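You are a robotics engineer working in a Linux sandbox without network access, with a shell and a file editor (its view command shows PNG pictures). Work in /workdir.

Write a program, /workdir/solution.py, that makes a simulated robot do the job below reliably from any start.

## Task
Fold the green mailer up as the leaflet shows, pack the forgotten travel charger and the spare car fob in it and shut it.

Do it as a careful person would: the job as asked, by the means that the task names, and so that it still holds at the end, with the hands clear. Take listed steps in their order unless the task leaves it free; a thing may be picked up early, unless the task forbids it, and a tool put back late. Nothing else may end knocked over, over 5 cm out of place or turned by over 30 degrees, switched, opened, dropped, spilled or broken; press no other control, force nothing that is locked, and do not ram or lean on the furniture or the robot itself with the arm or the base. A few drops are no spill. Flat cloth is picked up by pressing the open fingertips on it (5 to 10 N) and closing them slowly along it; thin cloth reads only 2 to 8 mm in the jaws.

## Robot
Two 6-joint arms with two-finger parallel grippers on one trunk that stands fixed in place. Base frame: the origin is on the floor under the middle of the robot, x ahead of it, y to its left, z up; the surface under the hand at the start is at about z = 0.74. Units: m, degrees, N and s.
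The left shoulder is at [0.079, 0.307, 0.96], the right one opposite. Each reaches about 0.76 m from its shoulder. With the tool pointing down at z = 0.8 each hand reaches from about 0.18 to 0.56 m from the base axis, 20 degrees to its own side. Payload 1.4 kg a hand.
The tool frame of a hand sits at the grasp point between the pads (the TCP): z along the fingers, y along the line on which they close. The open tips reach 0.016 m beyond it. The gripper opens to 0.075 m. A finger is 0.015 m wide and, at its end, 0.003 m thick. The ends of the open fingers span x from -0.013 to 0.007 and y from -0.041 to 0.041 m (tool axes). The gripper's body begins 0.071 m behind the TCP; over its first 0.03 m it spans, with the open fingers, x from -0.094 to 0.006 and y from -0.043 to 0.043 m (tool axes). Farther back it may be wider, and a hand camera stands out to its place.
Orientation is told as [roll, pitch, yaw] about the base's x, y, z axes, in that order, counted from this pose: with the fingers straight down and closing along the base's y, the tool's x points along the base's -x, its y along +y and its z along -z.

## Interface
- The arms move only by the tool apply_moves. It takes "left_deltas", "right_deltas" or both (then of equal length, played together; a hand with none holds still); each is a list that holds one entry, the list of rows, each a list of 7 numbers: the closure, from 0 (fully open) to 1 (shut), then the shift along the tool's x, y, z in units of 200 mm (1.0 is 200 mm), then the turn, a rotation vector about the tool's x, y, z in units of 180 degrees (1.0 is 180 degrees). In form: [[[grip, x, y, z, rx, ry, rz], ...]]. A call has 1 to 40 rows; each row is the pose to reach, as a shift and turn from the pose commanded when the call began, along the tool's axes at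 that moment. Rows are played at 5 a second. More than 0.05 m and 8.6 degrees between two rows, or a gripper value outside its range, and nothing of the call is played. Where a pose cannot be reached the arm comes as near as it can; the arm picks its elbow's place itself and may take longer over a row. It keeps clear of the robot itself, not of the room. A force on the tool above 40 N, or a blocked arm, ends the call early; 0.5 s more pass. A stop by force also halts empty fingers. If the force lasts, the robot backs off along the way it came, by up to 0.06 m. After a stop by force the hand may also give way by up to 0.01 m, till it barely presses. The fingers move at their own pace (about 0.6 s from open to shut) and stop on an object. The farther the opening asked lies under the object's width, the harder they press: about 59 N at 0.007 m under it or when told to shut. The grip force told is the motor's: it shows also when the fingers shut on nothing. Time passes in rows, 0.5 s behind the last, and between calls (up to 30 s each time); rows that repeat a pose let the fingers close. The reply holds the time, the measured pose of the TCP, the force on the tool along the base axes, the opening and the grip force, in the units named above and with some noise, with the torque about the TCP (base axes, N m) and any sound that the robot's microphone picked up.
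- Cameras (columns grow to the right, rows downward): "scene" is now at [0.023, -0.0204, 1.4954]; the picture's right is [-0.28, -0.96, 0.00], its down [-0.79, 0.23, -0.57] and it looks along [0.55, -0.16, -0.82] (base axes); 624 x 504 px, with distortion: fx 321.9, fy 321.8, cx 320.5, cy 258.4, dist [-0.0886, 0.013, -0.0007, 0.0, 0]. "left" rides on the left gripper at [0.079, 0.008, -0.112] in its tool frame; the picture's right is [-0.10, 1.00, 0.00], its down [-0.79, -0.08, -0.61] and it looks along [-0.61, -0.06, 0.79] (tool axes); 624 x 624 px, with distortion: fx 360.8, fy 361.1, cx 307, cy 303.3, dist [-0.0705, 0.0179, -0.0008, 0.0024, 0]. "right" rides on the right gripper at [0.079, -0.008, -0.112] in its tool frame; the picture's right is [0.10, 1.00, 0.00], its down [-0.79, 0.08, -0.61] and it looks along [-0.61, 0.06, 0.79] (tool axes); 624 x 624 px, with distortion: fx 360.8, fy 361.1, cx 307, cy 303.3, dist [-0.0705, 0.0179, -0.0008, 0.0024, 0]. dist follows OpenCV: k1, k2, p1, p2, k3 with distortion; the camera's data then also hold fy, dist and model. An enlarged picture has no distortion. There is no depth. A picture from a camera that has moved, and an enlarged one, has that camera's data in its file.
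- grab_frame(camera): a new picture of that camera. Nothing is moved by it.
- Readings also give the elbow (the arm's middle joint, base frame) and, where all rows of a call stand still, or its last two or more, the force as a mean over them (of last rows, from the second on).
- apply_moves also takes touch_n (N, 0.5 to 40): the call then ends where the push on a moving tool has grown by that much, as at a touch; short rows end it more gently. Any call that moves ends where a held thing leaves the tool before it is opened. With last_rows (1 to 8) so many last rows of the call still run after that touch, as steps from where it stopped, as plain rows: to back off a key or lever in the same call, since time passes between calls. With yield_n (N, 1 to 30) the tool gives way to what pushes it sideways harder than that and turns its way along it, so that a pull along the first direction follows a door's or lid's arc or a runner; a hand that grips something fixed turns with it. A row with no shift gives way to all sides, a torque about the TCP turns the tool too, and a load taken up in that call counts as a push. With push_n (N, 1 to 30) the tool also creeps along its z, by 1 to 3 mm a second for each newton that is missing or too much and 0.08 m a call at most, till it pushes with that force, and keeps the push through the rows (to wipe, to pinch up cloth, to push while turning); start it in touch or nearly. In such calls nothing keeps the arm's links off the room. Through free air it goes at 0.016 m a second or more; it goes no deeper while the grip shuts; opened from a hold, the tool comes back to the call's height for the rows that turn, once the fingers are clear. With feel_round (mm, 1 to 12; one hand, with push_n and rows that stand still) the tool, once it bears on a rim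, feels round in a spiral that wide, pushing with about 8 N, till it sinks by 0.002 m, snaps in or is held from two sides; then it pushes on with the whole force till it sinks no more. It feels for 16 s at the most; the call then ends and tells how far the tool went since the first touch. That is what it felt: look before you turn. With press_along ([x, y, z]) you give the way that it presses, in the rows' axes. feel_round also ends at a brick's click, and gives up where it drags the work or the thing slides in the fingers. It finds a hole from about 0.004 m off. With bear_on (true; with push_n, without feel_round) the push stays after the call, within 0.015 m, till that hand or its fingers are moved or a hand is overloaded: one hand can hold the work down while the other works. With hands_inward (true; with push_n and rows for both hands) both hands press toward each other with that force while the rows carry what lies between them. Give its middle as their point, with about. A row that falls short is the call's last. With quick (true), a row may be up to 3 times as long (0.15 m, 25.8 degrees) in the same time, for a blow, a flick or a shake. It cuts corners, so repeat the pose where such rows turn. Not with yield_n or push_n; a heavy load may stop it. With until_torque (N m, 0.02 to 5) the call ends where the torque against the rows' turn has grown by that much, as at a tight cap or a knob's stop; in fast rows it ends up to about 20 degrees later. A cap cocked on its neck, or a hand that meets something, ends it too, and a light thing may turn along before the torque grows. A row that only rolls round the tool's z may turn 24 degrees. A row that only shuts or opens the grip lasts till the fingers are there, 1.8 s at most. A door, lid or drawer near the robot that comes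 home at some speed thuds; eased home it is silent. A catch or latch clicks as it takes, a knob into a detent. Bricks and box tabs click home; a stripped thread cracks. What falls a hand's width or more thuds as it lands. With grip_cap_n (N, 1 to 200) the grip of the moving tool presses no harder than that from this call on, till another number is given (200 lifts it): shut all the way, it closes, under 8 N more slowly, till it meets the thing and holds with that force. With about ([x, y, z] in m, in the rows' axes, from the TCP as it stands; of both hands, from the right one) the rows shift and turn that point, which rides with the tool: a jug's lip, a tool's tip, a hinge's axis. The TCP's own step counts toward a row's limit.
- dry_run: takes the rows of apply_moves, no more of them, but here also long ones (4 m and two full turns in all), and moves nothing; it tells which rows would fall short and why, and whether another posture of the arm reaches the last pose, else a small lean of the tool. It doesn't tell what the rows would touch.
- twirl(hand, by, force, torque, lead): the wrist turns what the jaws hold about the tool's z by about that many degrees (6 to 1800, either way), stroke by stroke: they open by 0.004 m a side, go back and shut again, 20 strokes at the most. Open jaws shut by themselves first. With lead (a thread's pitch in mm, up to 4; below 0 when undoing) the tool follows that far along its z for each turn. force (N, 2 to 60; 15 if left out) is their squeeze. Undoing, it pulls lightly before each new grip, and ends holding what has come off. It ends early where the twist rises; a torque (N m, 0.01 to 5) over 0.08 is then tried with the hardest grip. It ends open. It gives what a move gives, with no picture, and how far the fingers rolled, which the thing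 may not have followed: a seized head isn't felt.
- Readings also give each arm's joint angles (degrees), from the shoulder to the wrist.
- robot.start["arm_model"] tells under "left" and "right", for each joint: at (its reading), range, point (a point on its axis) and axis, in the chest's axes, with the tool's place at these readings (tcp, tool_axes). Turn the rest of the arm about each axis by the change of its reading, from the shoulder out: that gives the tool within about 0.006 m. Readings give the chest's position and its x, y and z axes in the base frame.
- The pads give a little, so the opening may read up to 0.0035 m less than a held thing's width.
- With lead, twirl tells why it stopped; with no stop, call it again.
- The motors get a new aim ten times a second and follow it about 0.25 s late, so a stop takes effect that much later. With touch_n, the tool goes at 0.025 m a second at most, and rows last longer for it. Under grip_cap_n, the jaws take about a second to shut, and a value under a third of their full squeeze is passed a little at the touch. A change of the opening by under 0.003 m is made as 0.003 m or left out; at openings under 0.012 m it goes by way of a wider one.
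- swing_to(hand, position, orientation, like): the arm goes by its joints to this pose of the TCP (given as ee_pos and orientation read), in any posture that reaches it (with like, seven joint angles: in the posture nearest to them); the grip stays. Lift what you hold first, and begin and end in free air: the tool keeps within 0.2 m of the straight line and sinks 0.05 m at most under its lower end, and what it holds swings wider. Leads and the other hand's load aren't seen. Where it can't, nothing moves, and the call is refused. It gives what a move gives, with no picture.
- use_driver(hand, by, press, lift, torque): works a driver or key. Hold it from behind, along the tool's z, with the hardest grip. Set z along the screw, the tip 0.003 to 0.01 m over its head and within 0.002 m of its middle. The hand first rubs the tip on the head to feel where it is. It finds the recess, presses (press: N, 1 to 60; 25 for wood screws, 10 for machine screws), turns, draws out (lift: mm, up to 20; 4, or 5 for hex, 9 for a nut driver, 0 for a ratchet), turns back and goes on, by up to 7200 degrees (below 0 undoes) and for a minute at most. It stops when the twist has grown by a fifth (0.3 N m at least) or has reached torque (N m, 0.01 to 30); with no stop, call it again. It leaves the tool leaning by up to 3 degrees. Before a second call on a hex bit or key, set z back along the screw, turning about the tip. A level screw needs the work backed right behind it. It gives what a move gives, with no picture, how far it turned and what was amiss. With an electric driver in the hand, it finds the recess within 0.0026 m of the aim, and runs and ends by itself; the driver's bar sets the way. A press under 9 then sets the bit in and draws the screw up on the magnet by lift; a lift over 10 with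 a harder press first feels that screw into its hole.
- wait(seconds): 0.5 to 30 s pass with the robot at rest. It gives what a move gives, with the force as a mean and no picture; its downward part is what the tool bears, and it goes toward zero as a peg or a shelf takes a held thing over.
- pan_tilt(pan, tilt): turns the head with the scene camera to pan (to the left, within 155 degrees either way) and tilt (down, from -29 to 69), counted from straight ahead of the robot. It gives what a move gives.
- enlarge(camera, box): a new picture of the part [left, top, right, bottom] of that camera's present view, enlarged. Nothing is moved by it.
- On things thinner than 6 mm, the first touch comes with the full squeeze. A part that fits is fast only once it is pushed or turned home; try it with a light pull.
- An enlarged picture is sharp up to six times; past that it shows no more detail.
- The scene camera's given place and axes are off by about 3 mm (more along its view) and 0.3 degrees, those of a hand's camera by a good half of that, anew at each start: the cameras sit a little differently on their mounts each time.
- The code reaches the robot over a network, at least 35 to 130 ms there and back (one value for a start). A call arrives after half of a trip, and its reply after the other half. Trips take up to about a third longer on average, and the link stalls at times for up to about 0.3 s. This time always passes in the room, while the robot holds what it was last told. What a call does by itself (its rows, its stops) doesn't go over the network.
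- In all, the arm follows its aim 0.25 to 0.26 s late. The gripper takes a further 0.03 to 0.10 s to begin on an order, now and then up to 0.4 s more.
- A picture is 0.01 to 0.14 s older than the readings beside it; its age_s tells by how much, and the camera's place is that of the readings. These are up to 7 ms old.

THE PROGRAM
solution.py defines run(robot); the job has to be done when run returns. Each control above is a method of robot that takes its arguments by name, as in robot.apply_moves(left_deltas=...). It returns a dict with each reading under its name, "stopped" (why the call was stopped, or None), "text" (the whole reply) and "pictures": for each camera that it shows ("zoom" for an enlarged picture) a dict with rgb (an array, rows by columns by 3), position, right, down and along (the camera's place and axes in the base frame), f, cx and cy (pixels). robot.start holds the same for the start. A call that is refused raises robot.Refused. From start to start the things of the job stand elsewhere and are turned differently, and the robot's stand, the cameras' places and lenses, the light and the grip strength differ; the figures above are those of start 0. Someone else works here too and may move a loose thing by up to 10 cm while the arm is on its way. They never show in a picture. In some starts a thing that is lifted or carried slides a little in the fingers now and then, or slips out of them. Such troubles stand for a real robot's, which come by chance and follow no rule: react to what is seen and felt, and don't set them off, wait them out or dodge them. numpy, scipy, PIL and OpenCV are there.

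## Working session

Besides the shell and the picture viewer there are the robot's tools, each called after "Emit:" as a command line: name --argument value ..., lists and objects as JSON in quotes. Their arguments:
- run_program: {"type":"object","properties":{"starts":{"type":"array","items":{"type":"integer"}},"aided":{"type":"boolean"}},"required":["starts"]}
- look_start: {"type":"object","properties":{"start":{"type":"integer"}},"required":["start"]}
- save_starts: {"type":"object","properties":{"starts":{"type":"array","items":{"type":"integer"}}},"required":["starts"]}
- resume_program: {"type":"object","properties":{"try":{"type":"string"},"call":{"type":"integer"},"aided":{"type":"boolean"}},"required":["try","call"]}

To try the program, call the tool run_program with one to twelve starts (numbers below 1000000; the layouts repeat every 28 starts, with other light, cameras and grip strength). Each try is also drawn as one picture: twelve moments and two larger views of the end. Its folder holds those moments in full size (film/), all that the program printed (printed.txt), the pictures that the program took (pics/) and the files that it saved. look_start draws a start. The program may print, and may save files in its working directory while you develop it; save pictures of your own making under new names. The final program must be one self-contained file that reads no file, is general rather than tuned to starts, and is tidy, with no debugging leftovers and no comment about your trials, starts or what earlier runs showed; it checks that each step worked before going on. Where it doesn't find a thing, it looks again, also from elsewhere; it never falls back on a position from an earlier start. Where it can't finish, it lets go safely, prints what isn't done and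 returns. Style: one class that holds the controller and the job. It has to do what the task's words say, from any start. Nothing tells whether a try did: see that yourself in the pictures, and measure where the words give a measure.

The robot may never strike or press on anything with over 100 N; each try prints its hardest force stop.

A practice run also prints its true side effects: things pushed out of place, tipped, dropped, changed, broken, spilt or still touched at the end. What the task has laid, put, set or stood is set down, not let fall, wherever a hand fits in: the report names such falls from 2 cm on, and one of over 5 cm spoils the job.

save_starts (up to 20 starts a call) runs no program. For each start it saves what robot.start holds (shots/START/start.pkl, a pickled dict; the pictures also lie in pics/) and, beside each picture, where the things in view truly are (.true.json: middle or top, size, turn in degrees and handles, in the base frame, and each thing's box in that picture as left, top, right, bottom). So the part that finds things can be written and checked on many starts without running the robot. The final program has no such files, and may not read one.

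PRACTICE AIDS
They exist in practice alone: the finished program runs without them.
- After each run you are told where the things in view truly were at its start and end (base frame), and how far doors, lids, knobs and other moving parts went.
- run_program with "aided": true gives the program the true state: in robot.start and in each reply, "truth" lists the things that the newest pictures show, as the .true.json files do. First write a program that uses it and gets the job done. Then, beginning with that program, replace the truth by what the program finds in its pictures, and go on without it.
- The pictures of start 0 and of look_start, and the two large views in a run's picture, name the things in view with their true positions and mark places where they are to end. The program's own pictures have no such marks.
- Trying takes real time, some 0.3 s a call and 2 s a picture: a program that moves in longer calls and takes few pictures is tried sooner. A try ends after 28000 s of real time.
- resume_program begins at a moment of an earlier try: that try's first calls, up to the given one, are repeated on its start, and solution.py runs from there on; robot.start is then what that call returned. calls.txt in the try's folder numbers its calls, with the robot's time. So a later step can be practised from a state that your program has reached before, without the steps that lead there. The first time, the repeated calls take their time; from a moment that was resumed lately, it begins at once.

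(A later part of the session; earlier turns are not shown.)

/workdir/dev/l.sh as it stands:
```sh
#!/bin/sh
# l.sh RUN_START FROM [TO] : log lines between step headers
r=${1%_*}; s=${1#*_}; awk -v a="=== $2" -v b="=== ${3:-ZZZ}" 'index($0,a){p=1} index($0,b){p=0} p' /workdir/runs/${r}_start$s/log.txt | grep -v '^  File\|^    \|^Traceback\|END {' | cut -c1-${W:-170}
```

```bash
cd /workdir; cat src/c_eyes.py; cat dev/wrap.py; cat mkdev.sh build.sh
```

```text
    # ------------------------------------------------------------------ pictures

    def take_view(self, camera, picture):
        """A picture with its camera's data in mm and with maps of where it is green or wood-coloured."""
        rgb = cv2.GaussianBlur(picture["rgb"].astype(np.float32), (0, 0), 0.7) + 4
        red, green, blue = rgb[..., 0], rgb[..., 1], rgb[..., 2]
        rival = np.maximum(red, 0.95 * blue)
        view = {
            "rgb": rgb,
            "place": 1000 * vec(*picture["position"]),
            "axes": np.array([picture["right"], picture["down"], picture["along"]], float),
            "focal": vec(picture["f"], picture.get("fy", picture["f"])),
            "centre": vec(picture["cx"], picture["cy"]),
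            "dist": vec(*picture.get("dist", [0] * 5)),
            "green": np.clip(((green - rival) / (green + rival) - 0.02) / 0.13, 0, 1),
        }
        if camera != "scene" or camera not in self.wood:
            grid = np.array([(x, y, TABLE) for x in range(340, 640, 10) for y in range(-450, 450, 10)])
            pixels = self.project(view, grid)
            colours = self.sample(rgb, pixels)[self.sample(view["green"], pixels, 1) < 0.3]
            if len(colours) > 50:
                bright = colours[:, 0] > 0.6 * np.percentile(colours[:, 0], 80)
                self.wood[camera] = np.median(colours[bright], axis=0)
        wood = view["wood"] = self.wood.get(camera, np.median(rgb, axis=(0, 1)))
        warmth = (red - blue) / (red + blue) > 0.5 * (wood[0] - wood[2]) / (wood[0] + wood[2])
        view["warm"] = (warmth & (red > 0.45 * wood[0]) & (view["green"] < 0.5)).astype(np.float32)
        return view

    def grab(self, camera="scene"):
        return self.take_view(camera, self.call("grab_frame", camera=camera)["pictures"][camera])

    def enlarge(self, points, view=None):
        """An enlarged part of the scene camera's view that holds these points."""
        view = view or self.overview
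        pixels = self.project(view, points)
        size = vec(*view["green"].shape[::-1])
        half = size / 2 * np.clip((np.ptp(pixels, axis=0) / size).max(), 0.17, 1)
        middle = np.clip((pixels.min(axis=0) + pixels.max(axis=0)) / 2, half, size - half)
        box = [int(edge) for edge in (*(middle - half), *(middle + half))]
        return self.take_view("scene", self.call("enlarge", camera="scene", box=box)["pictures"]["zoom"])

    @staticmethod
    def project(view, points):
        """The pixels at which points of the base frame show."""
        local = (points - view["place"]) @ view["axes"].T
        flat = np.clip(local[..., :2] / np.maximum(local[..., 2:], 1.0), -2, 2)
        x, y = flat[..., 0], flat[..., 1]
        k1, k2, p1, p2, k3 = view["dist"]
        r2 = np.minimum(x * x + y * y, 2.5)
        scale = 1 + r2 * (k1 + r2 * (k2 + r2 * k3))
        bent = np.stack([x * scale + 2 * p1 * x * y + p2 * (r2 + 2 * x * x),
                         y * scale + p1 * (r2 + 2 * y * y) + 2 * p2 * x * y], axis=-1)
        return view["centre"] + view["focal"] * bent

    @staticmethod
    def sample(image, pixels, outside=0.0):
        def read(plane):
            return map_coordinates(plane, [pixels[..., 1], pixels[..., 0]], order=1, cval=outside)

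        if image.ndim == 2:
            return read(image)
        return np.stack([read(image[..., k]) for k in range(3)], axis=-1)

    @staticmethod
    def adjusted(view, state):
        """The view with its camera shifted and turned as the state says."""
        if CAMERA_SHIFT[0] not in state:
            return view
        return dict(view, place=view["place"] + [state[key] for key in CAMERA_SHIFT],
                    axes=spin([state[key] for key in CAMERA_TURN]).T @ view["axes"])

    # ------------------------------------------------------------------ seeing the mailer

    @staticmethod
    def edge_marks():
        """Points along every panel's outline: panel, place, outward direction and whether it is cut."""
        marks = []
        for index, (name, (_, crease, away, outline)) in enumerate(PANELS.items()):
            creases = [panel[1:3] for panel in PANELS.values() if panel[0] == name]
            creases += [(crease, away)] * (crease is not None)
            for start, end in zip(outline, np.roll(outline, -1, axis=0)):
                outward = np.cross(unit(end - start), UP)
                cut = not any(abs((start - point) @ way) + abs((end - point) @ way) < 1
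                              for point, way in creases)
                count = max(1, int(np.linalg.norm(end - start) / 5))
                for share in (np.arange(count) + 0.5) / count:
                    point = start + share * (end - start)
                    if not (name == "front" and cut and abs(point[0]) < 13):
                        marks.append((index, point, outward, cut))
        return tuple(np.array(column) for column in zip(*marks))

    @staticmethod
    def panel_frames(state):
        """Each panel's turn and origin in the base frame."""
        frames = {"base": (spin(UP, state["yaw"]), vec(state["x"], state["y"], TABLE + CARD / 2))}
        for name in CREASES:
            parent, crease, away, _ = PANELS[name]
            fold = spin((away[1], -away[0], 0), state[name])
            axes, origin = frames[parent]
            frames[name] = (axes @ fold, axes @ (crease - fold @ crease) + origin)
        return frames

    def outlines(self, state):
        return [PANELS[name][3] @ axes.T + origin
                for name, (axes, origin) in self.panel_frames(state).items()]

    def telling_marks(self, state, eye):
        """The marks at which the green should be seen to end, their places on the panels' faces,
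        and which of them are cut edges that show in front of other panels."""
        panel, point, outward, cut = self.marks
        frames = list(self.panel_frames(state).values())
        axes = np.array([frame[0] for frame in frames])[panel]
        places = np.einsum("nij,nj->ni", axes, point) + np.array([frame[1] for frame in frames])[panel]
        sight = np.einsum("nji,nj->ni", axes, unit(eye - places))
        along = np.cross(UP, outward)
        across = unit(np.cross(along, sight))
        across *= np.sign(np.sum(across * outward, axis=1))[:, None]
        beside = places + 1.6 * np.einsum("nij,nj->ni", axes, across)
        distance = np.linalg.norm(beside - eye, axis=1)
        covered, hidden = np.zeros((2, len(panel)), bool)
        for (turn, origin), (*_, outline) in zip(frames, PANELS.values()):
            start, rays = (eye - origin) @ turn, unit(beside - eye) @ turn
            reach = -start[2] / np.where(np.abs(rays[:, 2]) < 1e-6, 1e-6, rays[:, 2])
            normals = np.cross(np.roll(outline, -1, axis=0) - outline, UP)
            hit = ((start + reach[:, None] * rays) @ normals.T <= np.sum(outline * normals, axis=1)).all(1)
            covered |= hit
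            hidden |= hit & (reach < distance)
        inset = cut & covered & ~hidden & (np.sum(sight * outward, axis=1) > 0.4)
        face = np.where(cut[:, None], UP * np.sign(sight[:, 2:]), across) * CARD / 2
        chosen = np.flatnonzero(~covered | inset)
        return chosen, (point + face)[chosen], across[chosen], inset[chosen]

    def mark_pixels(self, view, state, chosen, points):
        frames = list(self.panel_frames(state).values())
        panel = self.marks[0][chosen]
        axes = np.array([frame[0] for frame in frames])[panel]
        origins = np.array([frame[1] for frame in frames])[panel]
        return self.project(self.adjusted(view, state), np.einsum("nij,nj->ni", axes, points) + origins)

    def silhouette(self, view, state):
        mask = np.zeros(view["green"].shape, np.uint8)
        for outline in self.outlines(state):
            rim = np.linspace(outline, np.roll(outline, -1, axis=0), 3, endpoint=False)
            pixels = self.project(self.adjusted(view, state), rim.transpose(1, 0, 2).reshape(-1, 3))
            cv2.fillPoly(mask, [np.round(8 * pixels).astype(np.int32)], 1, shift=3)
        return mask

    def label_pixels(self, view, state):
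        """Where the white label on the lid's outside shows."""
        axes, origin = self.panel_frames(state)["lid"]
        label, mask = LABEL @ axes.T + origin, np.zeros(view["green"].shape, np.uint8)
        if (label[0] - view["place"]) @ axes[:, 2] > 0:
            cv2.fillConvexPoly(mask, np.round(8 * self.project(view, label)).astype(np.int32), 1, shift=3)
        return mask > 0

    def likeness(self, view, state, with_edges):
        """How much of the picture's green the mailer explains in this state, less the wood it covers."""
        if "evidence" not in view:
            view["evidence"] = 1.15 * view["green"] - 0.85 * view["warm"] - 0.15
        score = float(view["evidence"][self.silhouette(view, state) > 0].sum())
        label = self.label_pixels(view, state)
        score += float(np.sum(2 * (view["rgb"][label][:, 2] > 0.9 * view["wood"][2]) - 2 * view["green"][label]))
        if with_edges:
            chosen, points, across, inset = self.telling_marks(state, view["place"])
            pixels = self.mark_pixels(view, state, chosen[inset], (points + across)[inset])
            pixels_per_mm = view["focal"][0] / (view["place"][2] - TABLE)
            score += 30 * pixels_per_mm ** 2 * (0.2 - self.sample(view["evidence"], pixels)).clip(-0.3).sum()
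        return score

    def scan(self, view, state, ranges):
        """Tries each named value through its range in turn and keeps what looks most alike."""
        state = dict(state)
        for _ in range(2 if len(ranges) > 1 else 1):
            for key, (low, high) in ranges.items():
                values = np.linspace(low, high, 41)
                scores = [self.likeness(view, {**state, key: value}, key in CREASES) for value in values]
                state[key] = values[np.argmax(scores - 1e-3 * np.abs(values - state[key]))]
        return state

    def find_edges(self, view, state, reach):
        """Looks to both sides of each telling mark for the place where the green ends."""
        chosen, points, across, _ = self.telling_marks(state, self.adjusted(view, state)["place"])
        pixels = self.mark_pixels(view, state, chosen, points)
        along = np.cross(UP, self.marks[2][chosen])
        tangent = unit(self.mark_pixels(view, state, chosen, points + along) - pixels)
        normal = tangent[:, ::-1] * (1, -1)
        outward = self.mark_pixels(view, state, chosen, points + across) - pixels
        normal *= np.sign(np.sum(normal * outward, axis=1))[:, None]
        steps = np.arange(-reach - 3, reach + 3.1, 0.5)
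        line = pixels[:, None] + steps[:, None] * normal[:, None]
        green, warm = self.sample(view["green"], line, np.nan), self.sample(view["warm"], line)
        drop = np.nan_to_num(green[:, 3:-9] - green[:, 9:-3]) * (warm[:, 8:-4] + warm[:, 11:-1] > 0.5)
        steps = steps[6:-6]
        best = np.argmax(drop * np.exp(-0.5 * (steps / reach) ** 2), axis=1)
        weight = drop.clip(0) * (np.abs(steps - steps[best, None]) < 2.6)
        offset = weight @ steps / (weight.sum(axis=1) + 1e-9)
        found = drop[np.arange(len(best)), best] > 0.5
        return chosen[found], points[found], (pixels + offset[:, None] * normal)[found], normal[found]

    def refine(self, view, state, spread):
        """Fits the values named in `spread` to the picture's edges. Returns the state, its covariance
        and the number of matched marks on each panel."""
        keys, sigma = list(spread), vec(*spread.values())
        start = vec(*(state[key] for key in keys))
        change = np.zeros(len(keys))
        for reach in (14, 14, 8, 8, 5, 3, 3):
            state = {**state, **dict(zip(keys, start + change))}
            chosen, points, edges, normal = self.find_edges(view, state, reach)

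            def misses(trial):
                return np.sum((edges - self.mark_pixels(view, trial, chosen, points)) * normal, axis=1)

            miss = misses(state)
            slopes = np.array([(miss - misses({**state, key: state[key] + 0.1})) / 0.1 for key in keys]).T
            step = np.zeros(len(keys))
            for _ in range(4):
                weight = 0.25 / (1 + ((miss - slopes @ step) / (reach / 4)) ** 2)
                covariance = np.linalg.inv(slopes.T * weight @ slopes + np.diag(sigma ** -2))
                step = covariance @ (slopes.T * weight @ miss - change / sigma ** 2)
            change += step
        matched = self.marks[0][chosen[np.abs(miss - slopes @ step) < 1.5]]
        support = dict(zip(PANELS, np.bincount(matched, minlength=len(PANELS))))
        return {**state, **dict(zip(keys, start + change))}, covariance, support

    # ------------------------------------------------------------------ seeing the table

    def table_map(self, view, image, height):
        """An image as seen from above at a height over the table, 4 mm to a cell."""
        return self.sample(image, self.project(view, self.cells + height * UP))

    def find_blank(self, view):
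        """A rough state of the flat mailer from the largest green patch on the table, or None."""
        green = (self.table_map(view, view["green"], CARD) > 0.5).astype(np.uint8)
        green = cv2.morphologyEx(green, cv2.MORPH_CLOSE, np.ones((3, 3)))
        count, labels, stats, _ = cv2.connectedComponentsWithStats(green)
        if count < 2 or stats[1:, 4].max() * 16 < 50000:
            return None
        middle = self.cells[labels == 1 + np.argmax(stats[1:, 4])].mean(axis=0)
        flat = dict.fromkeys(CREASES, 0.0)
        trials = [dict(flat, yaw=yaw, **dict(zip("xy", middle - 49 * heading(yaw + 90))))
                  for yaw in range(-180, 180, 5)]
        state = max(trials, key=lambda trial: self.likeness(view, trial, False))
        return self.scan(view, state, {key: (state[key] - span, state[key] + span)
                                       for key, span in (("x", 50), ("y", 50), ("yaw", 15))})

    def read_table(self, view):
        """Notes how far each cell is from anything but bare table or mailer, the table's front edge
        and the foot of whatever stands at the back."""
        colour = self.table_map(view, view["rgb"], 0) / view["wood"]
        tint = np.log((colour[..., 2] + 1e-3) / (colour[..., 0] + 1e-3))
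        bare = (-0.25 < tint) & (tint < 0.13) & (colour[..., 0] > 0.62)
        mailer = cv2.dilate(self.table_map(view, self.silhouette(view, self.mailer), 0), np.ones((7, 7))) > 0
        pictures = (self.table_map(view, view["green"], 0) > 0.5) & ~mailer
        other = cv2.morphologyEx((~bare & ~mailer).astype(np.uint8), cv2.MORPH_OPEN, np.ones((3, 3)))
        other |= cv2.dilate(cv2.erode(pictures.astype(np.uint8), np.ones((3, 3))), np.ones((19, 19))) & ~mailer
        _, labels, stats, _ = cv2.connectedComponentsWithStats(other)
        other[stats[labels, 4] * 16 < 9000] = 0
        self.room = 4 * cv2.distanceTransform(1 - other, cv2.DIST_L2, 5)
        xs, middle = self.cells[:, 0, 0], other[:, np.abs(self.cells[0, :, 1]) < 360].mean(axis=1)
        self.front_edge = xs[(xs < 400) & (middle > 0.4)].max(initial=xs[0])
        self.back_limit = xs[(xs > 560) & (middle > 0.12)].min(initial=xs[-1])

    @staticmethod
    def item_pixels(view, name):
        """Where the picture is white like the charger or black like the fob."""
        colour = view["rgb"] / view["wood"]
        if name == "charger":
            wood_tint = np.log(view["wood"][0] / view["wood"][2])
            mask = (np.log(colour[..., 2] / colour[..., 0]) > 0.42 * wood_tint) & (colour[..., 2] > 0.9)
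        else:
            mask = colour[..., :2].max(axis=-1) < 0.5
        return (mask & (view["green"] < 0.5)).astype(np.float32)

    def item_candidates(self, view, name):
        """Middles of the patches that have the item's colour and about its size, the likeliest first."""
        length, width, height = ITEMS[name]
        mask = (self.table_map(view, self.item_pixels(view, name), height / 2) > 0.5).astype(np.uint8)
        mask = cv2.morphologyEx(cv2.morphologyEx(mask, cv2.MORPH_CLOSE, np.ones((2, 2))),
                                cv2.MORPH_OPEN, np.ones((4, 4)))
        ground = self.table_map(view, np.maximum(view["warm"], view["green"]), height / 2)
        count, labels, stats, _ = cv2.connectedComponentsWithStats(mask)
        found = []
        for label in range(1, count):
            size = stats[label, 4] * 16 / (length * width)
            patch = (labels == label).astype(np.uint8)
            ring = cv2.dilate(patch, np.ones((11, 11))) > cv2.dilate(patch, np.ones((5, 5)))
            middle = self.cells[patch > 0].mean(axis=0)
            within_reach = np.hypot(middle[0] - SHOULDER[1], abs(middle[1]) - SHOULDER[0]) < 720
            if 0.4 < size < 2.2 and ground[ring].mean() > 0.65 and self.room[ring].max() > 0 and within_reach:
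                found.append((abs(np.log(size / 1.2)) - ground[ring].mean(), *middle))
        return [vec(*entry[1:]) for entry in sorted(found)]

    def fit_item(self, view, name, frame, turn=90):
        """Fits the item's block to the picture near a frame: its frame and how well it matches (0 to 1).
        Its top has to show in the item's colour; its sides, which lie in the shade, may."""
        length, width, height = ITEMS[name]
        top = np.array([(a * (length / 2 - 1 - c), b * (width / 2 - 5 + c), height - 1)
                        for a in (-1, 1) for b in (-1, 1) for c in (0, 4)])
        block = np.vstack([top, top * (1.04, 1.04, 0)])

        def cover(points, pose):
            mask = np.zeros(view["green"].shape, np.uint8)
            pixels = self.project(view, points @ spin(UP, pose[2]).T + (pose[0], pose[1], TABLE))
            return cv2.fillConvexPoly(mask, cv2.convexHull(np.round(8 * pixels).astype(np.int32)), 1, shift=3) > 0

        def match(pose):
            face = cover(top, pose)
            return np.count_nonzero(face & seen) / max(np.count_nonzero(face | (seen & ~cover(block, pose))), 1)

        pose = vec(frame["x"], frame["y"], frame["yaw"])
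        near = cover(np.array([62 * heading(angle) + 10 * UP for angle in range(0, 360, 20)]), pose)
        seen = cv2.morphologyEx(self.item_pixels(view, name), cv2.MORPH_CLOSE, np.ones((7, 7))) * near
        seen = cv2.morphologyEx(seen, cv2.MORPH_OPEN, np.ones((7, 7))) > 0
        for spans in ((18, 18, turn), (6, 6, turn), (3, 3, 8)):
            for axis, span in enumerate(spans):
                pose = max(pose + np.outer(np.linspace(-span, span, 25), np.eye(3)[axis]), key=match)
        return dict(zip(("x", "y", "yaw"), pose)), match(pose)


# ---------------- dev wrapper
import pickle,time,glob,traceback
np.set_printoptions(precision=1,suppress=True,linewidth=220)
TN={'front wall':'front','back wall':'back','lid':'lid','tuck flap':'tuck'}
for _h in HANDS: TN.update({f'{_h} front ear':f'{_h} front ear',f'{_h} back ear':f'{_h} back ear',f'{_h} lid wing':f'{_h} wing',f'{_h} outer wall':f'{_h} outer',f'{_h} wall top':f'{_h} rim',f'{_h} inner wall':f'{_h} inner'})
def short(n): return ''.join(w[0] for w in n.split()).upper()
class Done(BaseException): pass
class Dev(MailerJob):
    def __init__(s,robot,resume=None,until=None):
        s.f=open('log.txt','w',buffering=1); s.n=0; s.t0=time.time(); s.truth={}; s.items={}; s.meta=[]; s.until=until; s.skip=None; s.shown={}
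        if resume:
            ds=[pickle.load(open(f,'rb')) for r in resume.split() for f in glob.glob(f'/workdir/runs/{r}*/state_*.pkl')]
            key=lambda d:abs(d['reading']['t']-robot.start['t'])+sum(100*np.abs(np.subtract(d['reading'][h+'_ee_pos'],robot.start[h+'_ee_pos'])).sum() for h in HANDS)
            d=min(ds,key=key); print('resume mismatch %.2f'%key(d),file=s.f); s.skip=d.pop('what'); s.__dict__.update(d); s.robot=robot; s.rolled=d.get('rolled',set()); s.held=s.held and Hold(*s.held[:2],Way(*s.held[2]),s.held[3])
        else: MailerJob.__init__(s,robot)
        s.note(robot.start)
    def say(s,*a): print(f"[{s.n} t{s.reading['t']:.0f}]",*a,file=s.f)
    def note(s,r):
        for t in r.get('truth') or []:
            if t['name']=='green mailer': s.truth.update(x=1000*t['centre'][0],y=1000*t['centre'][1],yaw=t['yaw'],tilt=t['tilt'])
            elif t['name'][13:] in TN: s.truth[TN[t['name'][13:]]]=t['now']
            elif t['name'].split()[-1] in ITEMS: s.items[t['name'].split()[-1]]=vec(1000*t['centre'][0],1000*t['centre'][1],t['yaw'],1000*t['centre'][2]-740)
    def call(s,name,**kw):
        s.n+=1; r=MailerJob.call(s,name,**kw); s.note(r)
        for x in r.get('text','').split('\n'):
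            if any(w in x for w in('of reach','short','heard','stopped')): s.say('  !!',x[:200])
        return r
    def changes(s):
        o=''
        for k,v in s.truth.items():
            if abs(v-s.shown.get(k,0))>=1.5: o+=f' {short(k) if k in CREASES else k}{v:.0f}'; s.shown[k]=v
        for k,v in s.items.items():
            if np.abs(wrap(v-s.shown.get(k,v))).max()>=2: o+=f' {k}{np.round(v).astype(int).tolist()}'; s.shown[k]=v
            s.shown.setdefault(k,v)
        return o
    def move(s,paths,speed=180,frame=None,**k):
        try: MailerJob.move(s,paths,speed,frame,**k)
        finally:
            o=''
            for h,p in paths.items():
                w=s.where(h,p[-1].point,frame); i=lambda v:str(np.round(v).astype(int).tolist()).replace(' ','')
                o+=f" {h[0]}{i(p[-1].at)} e{i(w.at-p[-1].at)} F{i(s.reading[h+'_ft_force'])}"+(f' w{s.width(h):.1f}' if abs(s.width(h)-p[-1].gap)>1.5 else '')
            s.say(o,'|',s.changes())
    def report(s,tag):
        m,t=s.mailer,s.truth
        o=' '.join(f"{k}{m[k]:.0f}({wrap(m[k]-t.get(k,m[k])):+.1f})" for k in('x','y','yaw'))
        s.say(tag,o,' '.join(f"{short(k)}{m[k]:.0f}({m[k]-t.get(k,m[k]):+.0f})" for k in CREASES if k not in s.fixed and (abs(m[k])>3 or abs(t.get(k,0))>3)))
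    def look(s,ranges=None):
        before=dict(s.mailer); t=time.process_time()
        try: MailerJob.look(s,ranges)
        finally: s.meta.append(dict(n=s.n,before=before,ranges=ranges,fixed=set(s.fixed),truth=dict(s.truth),after=dict(s.mailer),wood=dict(s.wood))); s.report(f'LOOK({time.process_time()-t:.1f}s)')
    def relocate(s): MailerJob.relocate(s); s.report('RELOCATE')
    def read_table(s,v): MailerJob.read_table(s,v); s.say('table',s.front_edge,s.back_limit)
    def fit_item(s,v,n,*a):
        f,q=MailerJob.fit_item(s,v,n,*a); p=vec(*f.values()); d=p-s.items.get(n,np.r_[p,0])[:3]; d[2]=(d[2]+90)%180-90; s.say('item',n,p,'err',d,f'{q:.2f}'); return f,q
    def sight_blank(s,h):
        k=len(s.sightings[h]); MailerJob.sight_blank(s,h)
        if len(s.sightings[h])==k: s.say('no sighting',h)
    def fit_errors(s,h):
        m=MailerJob.fit_errors(s,h); s.last_fit=getattr(s,'last_fit',{}); s.last_fit[h]=(s.errors[h].copy(),m); return m
    def calibrate(s,p):
        try: MailerJob.calibrate(s,p)
        finally:
            for h,(e,m) in getattr(s,'last_fit',{}).items(): s.say('cal',h,e,'misfit',m)
    def feel_table(s,h,w):
        z=s.errors[h][8]; MailerJob.feel_table(s,h,w); s.say('  table dz %.1f'%(s.errors[h][8]-z))
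    def is_packed(s,n): r=MailerJob.is_packed(s,n); s.say('packed?',n,r,s.items.get(n)); return r
    def survey(s):
        if not s.skip: MailerJob.survey(s)
    def withdraw(s): s.say('WITHDRAW'); traceback.print_exc(limit=-3,file=s.f) if __import__('sys').exc_info()[0] else 0; MailerJob.withdraw(s)
    def attempt(s,step):
        if s.skip and step.what!=s.skip: return
        s.skip=None
        d=dict({k:v for k,v in s.__dict__.items() if k not in('robot','f','t0','meta','until','skip')},what=step.what)
        if s.held: d['held']=(*s.held[:2],tuple(s.held.way),s.held.frame)
        try: pickle.dump(d,open(f'state_{s.n}.pkl','wb'))
        except Exception as e: s.say('no state',e)
        s.say(f'=== {step.what} (wall {time.time()-s.t0:.0f})')
        if s.until and step.what.startswith(s.until): raise Done
        MailerJob.attempt(s,step)
def run(robot):
    j=Dev(robot,**OPTIONS)
    try: j.run()
    except Done: pass
    except Exception: traceback.print_exc(file=j.f); print('DEV CRASH')
    finally: pickle.dump(j.meta,open('meta.pkl','wb')); j.say('END',j.truth,j.items,'wall %.0f'%(time.time()-j.t0))
#!/bin/sh
cd /workdir; ./build.sh && (cat job.py dev/wrap.py $2; echo "OPTIONS=dict($1)") > solution.py; python3 -c "import solution"
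#!/bin/sh
cd /workdir; (cat src/a_head.py; cat src/b_arms.py src/c_eyes.py src/d_track.py src/e_fold.py src/f_job.py) > job.py; python3 -c "import job"
```

```bash
cd /workdir; W=170 dev/l.sh 054_13 "bend the tuck" | head -90
```

```text
[447 t525] === bend the tuck flap (wall 1160)
[449 t528]  l[123,56,226] e[1,-2,-3] F[0,-1,-2] |  T10
[451 t530]  l[270,375,175] e[1,2,1] F[4,1,1] | 
[452 t530] LOOK(0.2s) x388(+7.2) y1(+1.2) yaw-89(+0.1) F89(-1) B90(-0) T5(-5) LW96(+0) RW95(+0)
[454 t532]  l[55,52,202] e[-1,0,5] F[2,0,0] | 
[456 t534]  l[55,52,202] e[-1,1,3] F[0,-1,1] w2.1 |  T7
[458 t537]  l[55,42,183] e[-1,-3,-1] F[0,1,7] w2.1 |  x379 tilt3 L2 T82 charger[379, 35, 0, 16] fob[383, -34, 1, 14]
[461 t546]  l[118,25,217] e[0,1,1] F[0,0,-1] |  x382 tilt0 L-1 T47 charger[381, 33, 0, 13] fob[386, -36, 1, 11]
[463 t548]  l[270,375,175] e[-2,0,1] F[-1,-1,0] | 
[464 t548] LOOK(0.7s) x389(+7.4) y1(+1.7) yaw-90(-0.1) F89(-1) B90(+0) T45(-2) LW96(+0) RW94(-0)
[464 t548] === lower the lid (wall 1212)
[466 t552]  l[0,56,212] e[-2,-2,3] F[1,0,2] | 
[468 t556]  l[0,-75,70] e[-2,3,3] F[0,0,4] |  x392 yaw-92 L77 T59 charger[389, 33, -1, 13] fob[394, -36, -1, 11]
[471 t563]  l[140,-43,200] e[0,1,-1] F[1,-1,0] |  L46 T47
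[473 t565]  l[270,375,175] e[0,-2,1] F[-2,-1,-1] | 
[474 t565] LOOK(2.2s) x400(+6.7) y1(+1.7) yaw-92(+0.3) F89(-1) B93(+3) L44(-2) T46(-1)
[476 t570]  r[186,-30,258] e[0,0,0] F[-1,0,-1] | 
[479 t572]  r[170,-70,230] e[0,1,1] F[1,0,-1] | 
[482 t574]  r[270,375,175] e[-1,-2,0] F[1,0,-1] | 
[482 t574] TRUTH x400(+6.7) y1(+1.7) yaw-92(+0.3) F89(-1) B93(+3) L46(+0) T47(+0)
[482 t574] === curl the tuck flap (wall 1258)
[484 t578]  l[0,-95,151] e[-1,1,2] F[1,0,1] | 
[486 t581]  r[-15,64,48] e[2,0,-5] F[-2,0,1] | 
[488 t584]  l[0,-35,95] e[2,-3,-2] F[-5,2,1] r[-15,64,48] e[1,3,0] F[4,0,0] |  x397 yaw-94 T117 charger[396, 35, -3, 13] fob[397, -35, -3, 11]
[491 t594]  l[150,-96,175] e[0,-1,1] F[2,-1,1] r[-15,64,48] e[1,3,0] F[0,0,0] | 
[493 t596]  r[160,100,120] e[1,1,-3] F[2,-1,-1] |  T68
[495 t599]  l[270,375,175] e[0,-1,0] F[0,0,-1] r[270,375,175] e[-2,1,0] F[2,-2,0] | 
[496 t599] LOOK(2.4s) x404(+6.8) y2(+1.4) yaw-94(-0.0) F89(-0) B92(+2) L45(-1) T48(-20)
[498 t604]  r[186,-30,258] e[1,1,-2] F[1,-1,0] | 
[501 t606]  r[170,-70,230] e[-1,1,1] F[0,0,1] | 
[504 t607]  r[270,375,175] e[-1,-2,-1] F[-1,0,-1] | 
[504 t607] TRUTH x404(+6.8) y2(+1.4) yaw-94(-0.0) F89(-0) B92(+2) L46(+0) T68(+0)
[504 t607] === tuck the flap in (wall 1324)
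[506 t610]  l[0,-65,140] e[-1,0,1] F[-1,2,0] | 
[508 t613]  r[-15,64,48] e[2,0,-3] F[-2,0,0] | 
[510 t616]  l[0,-53,72] e[-7,2,10] F[-5,0,4] r[-15,64,48] e[0,9,1] F[5,1,0] |  x408 L71 T93 F91 RR80 charger[405, 34, -3, 13] fob[408, -36, -2, 11]
[512 t619]  l[150,-75,158] e[1,-2,-2] F[2,0,0] r[-15,64,48] e[0,7,1] F[1,0,1] |  x405 L43 charger[403, 35, -4, 13] fob[405, -36, -3, 11]
[514 t622]  r[160,100,120] e[1,0,-2] F[1,0,0] |  T67
[516 t624]  l[270,375,175] e[-1,-1,1] F[-2,-1,0] r[270,375,175] e[0,0,-1] F[2,0,0] | 
[517 t624] LOOK(2.4s) x412(+6.5) y1(+1.3) yaw-94(+0.7) F90(-1) B93(+2) L41(-1) T54(-13)
[519 t628]  r[186,-30,258] e[2,1,-1] F[0,1,0] | 
[522 t630]  r[170,-70,230] e[0,2,1] F[0,0,1] | 
[525 t631]  r[270,375,175] e[0,-1,1] F[-2,1,0] | 
[525 t631] TRUTH x412(+6.5) y1(+1.3) yaw-94(+0.7) F90(-1) B93(+2) L43(+0) T67(+0)
[527 t634]  l[0,-61,148] e[1,0,2] F[0,0,0] | 
[529 t637]  r[-15,64,48] e[0,-1,-4] F[0,-1,-1] |  x403 charger[401, 35, -4, 13] fob[403, -36, -3, 11]
[531 t640]  l[0,-53,72] e[-3,0,7] F[-8,0,6] r[-15,64,48] e[1,6,0] F[4,-1,1] |  x414 yaw-98 L78 T85 charger[413, 35, -6, 13] fob[412, -37, -6, 11]
[533 t644]  l[150,-75,158] e[0,0,1] F[0,-1,-1] r[-15,64,48] e[1,7,1] F[1,-1,0] |  L47
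[535 t646]  r[160,100,120] e[2,1,-3] F[2,-1,0] |  T68
[537 t648]  l[270,375,175] e[0,-1,0] F[-3,-2,0] r[270,375,175] e[-1,1,0] F[3,0,0] | 
[538 t648] LOOK(2.2s) x420(+6.8) y1(+1.9) yaw-98(+0.3) F91(-0) B93(+2) L46(-1) T57(-11)
[540 t652]  r[186,-30,258] e[2,0,-2] F[0,-1,0] | 
[543 t654]  r[170,-70,230] e[0,0,0] F[1,0,1] | 
[546 t656]  r[270,375,175] e[-1,-1,0] F[-2,0,-1] | 
[546 t656] TRUTH x420(+6.8) y1(+1.9) yaw-98(+0.3) F91(-0) B93(+2) L47(+0) T68(+0)
[548 t658]  l[0,-66,139] e[-1,1,0] F[0,-1,2] | 
[550 t661]  r[-15,64,48] e[1,0,-2] F[4,0,0] |  x412 charger[411, 35, -7, 13] fob[409, -36, -6, 11]
[552 t664]  l[0,-53,72] e[-4,-1,7] F[-4,3,4] r[-15,64,48] e[2,6,0] F[2,-1,-1] |  x421 y-3 yaw-100 L76 T88 charger[421, 34, -8, 13] fob[417, -39, -8, 11]
[554 t667]  l[150,-75,158] e[1,0,-2] F[-3,-1,0] r[-15,64,48] e[2,7,0] F[0,0,0] |  L44
[556 t670]  r[160,100,120] e[0,0,-2] F[3,0,-1] |  T67
[558 t672]  l[270,375,175] e[-1,-1,1] F[-2,0,-1] r[270,375,175] e[-1,0,1] F[2,1,0] | 
[559 t672] LOOK(2.3s) x428(+6.8) y-1(+1.1) yaw-100(-0.1) F90(-0) B93(+2) L43(-1) T61(-6)
[561 t676]  r[186,-30,258] e[1,0,-3] F[0,0,-1] | 
[564 t678]  r[170,-70,230] e[0,0,-1] F[0,-1,-2] | 
[567 t680]  r[270,375,175] e[-1,-1,0] F[-2,1,0] | 
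[567 t680] TRUTH x428(+6.8) y-1(+1.1) yaw-100(-0.1) F90(-0) B93(+2) L44(+0) T67(+0)
[569 t682]  l[0,-62,145] e[0,-1,1] F[1,0,0] | 
[571 t685]  r[-15,64,48] e[1,0,-3] F[4,1,0] | 
[573 t688]  l[0,-53,72] e[-3,1,8] F[-6,2,4] r[-15,64,48] e[2,7,0] F[4,-2,-1] |  x430 y-5 yaw-102 L75 T90 charger[430, 32, -10, 13] fob[424, -42, -9, 11]
[575 t691]  l[150,-75,158] e[0,-1,-3] F[0,-1,0] r[-15,64,48] e[2,7,1] F[2,-1,1] |  L45
[577 t694]  r[160,100,120] e[1,0,-1] F[2,1,0] |  T68
[579 t696]  l[270,375,175] e[0,-2,1] F[-2,-1,-1] r[270,375,175] e[0,0,2] F[1,-1,-1] | 
[580 t696] LOOK(2.4s) x437(+6.5) y-4(+1.4) yaw-102(+0.6) F90(-0) B93(+2) L44(-1) T67(-0)
[582 t700]  r[186,-30,258] e[3,1,-3] F[-1,0,-1] | 
[585 t702]  r[170,-70,230] e[1,1,1] F[1,1,0] | 
[588 t704]  r[270,375,175] e[1,-1,0] F[-3,1,0] | 
[588 t704] TRUTH x437(+6.5) y-4(+1.4) yaw-102(+0.6) F90(-0) B93(+2) L45(+0) T68(+0)
[590 t706]  l[0,-64,143] e[2,-1,2] F[-2,1,1] | 
[592 t709]  r[-15,64,48] e[1,0,-6] F[-1,0,0] | 
[594 t712]  l[0,-53,72] e[-2,2,9] F[-4,1,3] r[-15,64,48] e[3,8,-1] F[4,-1,1] |  x439 y-9 yaw-105 L73 T91 charger[440, 28, -12, 13] fob[431, -45, -12, 11]
[596 t716]  l[150,-75,158] e[0,0,1] F[2,-1,0] r[-15,64,48] e[3,7,-1] F[1,-1,0] |  x437 L44 charger[438, 29, -13, 13]
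[598 t718]  r[160,100,120] e[0,-1,-2] F[0,0,0] |  T67
[600 t720]  l[270,375,175] e[1,-2,1] F[-1,-1,-1] r[270,375,175] e[-2,2,-2] F[1,0,1] | 
[601 t720] LOOK(1.6s) x444(+7.1) y-7(+1.3) yaw-105(+0.2) F91(-0) B93(+2) L42(-1) T68(+1)
[603 t723]  r[186,-30,258] e[0,0,0] F[0,-1,0] | 
[606 t725]  r[170,-70,230] e[1,-1,0] F[1,0,0] | 
[609 t727]  r[270,375,175] e[-1,-1,0] F[-2,1,-2] | 
[609 t727] TRUTH x444(+7.1) y-7(+1.3) yaw-105(+0.2) F91(-0) B93(+2) L44(+0) T67(+0)
[609 t727] WITHDRAW
RuntimeError: it did not work in several tries
```

```bash
cd /workdir; sed -n '/^def shut/,$p' dev/prim.py | tail -60; ls runs | tail -30
```

```text
def shut(b,h):
    o=OTHER[h]; S=lambda p,q,**k:b.go(**{h:[side(h,W) for W in p],o:[side(o,W) for W in q]},**k)
    W=pushW(0,45,gap=15); sgo(b,h,[(W[0]+A(110,0,40),*W[1:3]),(W[0]+A(0,0,25),*W[1:3]),W],v=.2); b.say('over',[h])
    sgo(b,h,[pushW(0,45),pushW(14,47,.6),pushW(28,50,.8)],v=.06); b.say('L28',[h]); b.expect(L=52,T=62)
    sgo(b,h,[pushW(42,54,1),pushW(52,62,1.4)],v=.06); b.say('L52',[h])
    sgo(b,o,[((190,110,120),stopW()[1],1),stopW(30,up=20),stopW(10),stopW()],v=.2); b.say('stop',[o])
    S([pushW(53,80,3),pushW(53,97,4),pushW(53,115,4.8)],[stopW(F=1),stopW(F=2.5),stopW(F=3.5)],v=.06); b.say('T115')
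    S([pushW(60,115,4.8),pushW(67,112,4.5)],[stopW(F=3.5)],v=.05); b.say('in'); b.expect(L=67,T=104)
    S([pushW(67,100,1),pushW(67,100,0,gap=15)],[stopW(F=0)],v=.08); b.say('off')
    def P(L,gap=0,N=0): p,t=chain_pt((90,L),(67.1,111.7),57.5,67.1+85); n=A(0,np.sin(t),-np.cos(t)); return (A(0,*p)+(4.5+gap)*n,tool(0,sig=35),1,None,-N*n)
    W=pushW(67,100,0,gap=15); sgo(b,h,[(W[0]+A(0,0,60),*W[1:3]),P(66,25)],v=.15); b.say('top',[h])
    sgo(b,h,[P(66),P(78,0,3),P(90,0,5),P(91,0,8)],v=.06); b.say('shut',[h]); b.expect(L=90,T=90); b.call('wait',seconds=6)
    S([P(90),P(90,60),((200,0,170),tool(0,sig=20),1)],[stopW(20),stopW(30,up=60),((200,60,170),tool(0,sig=20),1)],v=.15); b.say('done')
def edgeW(L,T,sig,F=0,gap=0,c=16):
    """fin ridge on the tuck's free edge"""
    p,t=chain_pt((90,L,T),(67.1,111.7,70),57.5,178.8+59); P=A(0,*p); R=tool(-90,sig=sig); n=R@A(-1,0,1)/2**.5
    e=unit(P-HB); f=-F*e+(.1*(F>0)/np.linalg.norm(P-HB)*1000)*A(0,-e[2],e[1])
    return (P-gap*n,R,1,(-.005-c*.000707,0,TIP-c*.000707),f)
def topW(L,N=0,gap=0,s=88,tau=None):
    p,t=chain_pt((90,L),(67.1,111.7),57.5,67.1+s); n=A(0,np.sin(t),-np.cos(t))
    return (A(0,*p)+(3.5+gap)*n,tool(0,sig=38),1,None,-N*n)
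def shut(b,h):
    o=OTHER[h]; S=lambda p,q,**k:b.go(**{h:[side(h,W) for W in p],o:[side(o,W) for W in q]},**k); up=lambda W,d:(W[0]+d,*W[1:3]); zoom=lambda: b.zoom(b.oB+A(0,0,.05),.14)
    W=pushW(0,45,gap=15,d=24); sgo(b,h,[up(W,A(110,0,40)),up(W,A(0,0,25)),W],v=.2); b.say('over',[h])
    sgo(b,h,[pushW(L,45+L/14,L/40,d=24) for L in (0,15,30,45,60,72,83)],v=.08); b.say('L83',[h]); b.expect(L=83); b.call('wait',seconds=4); b.expect(L=47)
    W=edgeW(47,45,14,gap=14)
    sgo(b,h,[pushW(62,47,d=24),pushW(44,45,d=24),pushW(44,45,d=24,gap=35),up(W,A(0,0,30)),W],v=.15); b.say('edge',[h])
    sgo(b,o,[((190,110,120),stopW()[1],1),stopW(30,up=20),stopW(10),stopW(-1)],v=.2); b.say('stop',[o])
    S([edgeW(47,47,14,.5),edgeW(46,65,16,1.8),edgeW(44,90,23,2.5)],[stopW(-1),stopW(-1,.5),stopW(-1,1)],v=.06); b.say('T90'); b.expect(T=120)
    S([edgeW(42,120,32,3.2)],[stopW(-1,1.8)],v=.06); b.say('T120'); b.call('wait',seconds=4); b.expect(T=67)
    S([edgeW(44,90,23,1),edgeW(46,66,16),edgeW(46,66,16,gap=15)],[stopW(-1)],v=.08); b.say('off')
    P=lambda L,T,*a,**k:pushW(L,T,*a,d=40,**k)
    sgo(b,h,[P(47,67,gap=35),P(47,67,gap=8)],v=.15); b.say('at',[h])
    S([P(47,67),P(49,80,1.2),P(51,92,2.2)],[stopW(-1),stopW(-1),stopW(-1,.5)],v=.06); b.say('T92'); b.expect(L=52,T=112)
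    S([P(53,112,3.5)],[stopW(-1,2)],v=.06); b.say('T112')
    S([P(60,113,3.5),P(67,111,3.5)],[stopW(-1,2)],v=.05); b.say('in'); b.expect(L=67,T=104); zoom()
    need(b,b.ang['L']>60 and b.ang['T']>100,'in')
    S([P(67,100,1),P(67,100,0,gap=15)],[stopW(0)],v=.08); b.say('off')
    need(b,b.ang['T']>100,'in')
    sgo(b,h,[up(P(67,100,0,gap=15),A(0,0,65)),topW(66,gap=25)],v=.15); b.say('top',[h])
    sgo(b,h,[topW(66),topW(78,3),topW(90,5),topW(91,8)],v=.06); b.say('shut',[h]); b.expect(L=90,T=90); b.call('wait',seconds=6)
    S([topW(90),topW(90,gap=60),((200,0,170),tool(0,sig=20),1)],[stopW(20),stopW(30,up=60),((200,60,170),tool(0,sig=20),1)],v=.15); b.say('done'); zoom()
    b.call('wait',seconds=10); b.say('later')
043_start26
044_start26
045_start26
046_start26
047_start26
048_start26
049_start13
049_start17
049_start24
049_start4
050_start13
050_start17
050_start26
050_start4
051_start13
051_start17
051_start26
051_start4
052_start13
052_start17
052_start26
053_start26
054_start1
054_start13
054_start17
054_start2
054_start20
054_start24
054_start4
054_start9
```

```bash
cd /workdir; ls runs/054_start13/side_*.pkl | head -20; cat dev/x_side.py; cat dev/m.py; python3 dev/m.py 4 400 054_13:477,480,499,502,520,523,474,496
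```

```text
runs/054_start13/side_477.pkl
runs/054_start13/side_480.pkl
runs/054_start13/side_499.pkl
runs/054_start13/side_502.pkl
runs/054_start13/side_520.pkl
runs/054_start13/side_523.pkl
runs/054_start13/side_541.pkl
runs/054_start13/side_544.pkl
runs/054_start13/side_562.pkl
runs/054_start13/side_565.pkl
runs/054_start13/side_583.pkl
runs/054_start13/side_586.pkl
runs/054_start13/side_604.pkl
runs/054_start13/side_607.pkl

class Dev(Dev):
    def look(s,ranges=None):
        try: super().look(ranges)
        except RuntimeError:
            if not(ranges and 'lid' in ranges): raise
            s.say('LOOK FAILED')
        if ranges and 'lid' in ranges:
            for i,(u,v,z,c,l) in enumerate([(186,-30,258,0,42),(170,-70,230,-25,40)]):
                s.move({'right':[Way(vec(u,v,z),tool(c,l))]*2}); w=s.hand_view('right')
                pickle.dump(dict(n=s.n,pose=i,place=w['place'],axes=w['axes'],wood=dict(s.wood),mailer=dict(s.mailer),truth=dict(s.truth),fixed=set(s.fixed)),open(f'side_{s.n}.pkl','wb'))
            s.stand_by('right'); s.mailer.update(lid=s.truth['lid'],tuck=s.truth['tuck']); s.report('TRUTH')
import sys; from pics import *
# m.py cols W run_start:n,n,f3 ...   (call numbers; fK = film frame)
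ims=[];lab=[]
for a in sys.argv[3:]:
    r,ns=a.split(':'); d=rundir(r); P=picmap(d)
    for n in ns.split(','):
        ims.append(cv2.imread(P[max(k for k in P if k<=int(n))] if n[0]!='f' else sorted(glob.glob(f'{d}/film/*'))[int(n[1:])])); lab.append(f'{r[4:]}:{n}')
montage(ims,int(sys.argv[1]),int(sys.argv[2]),lab)
```

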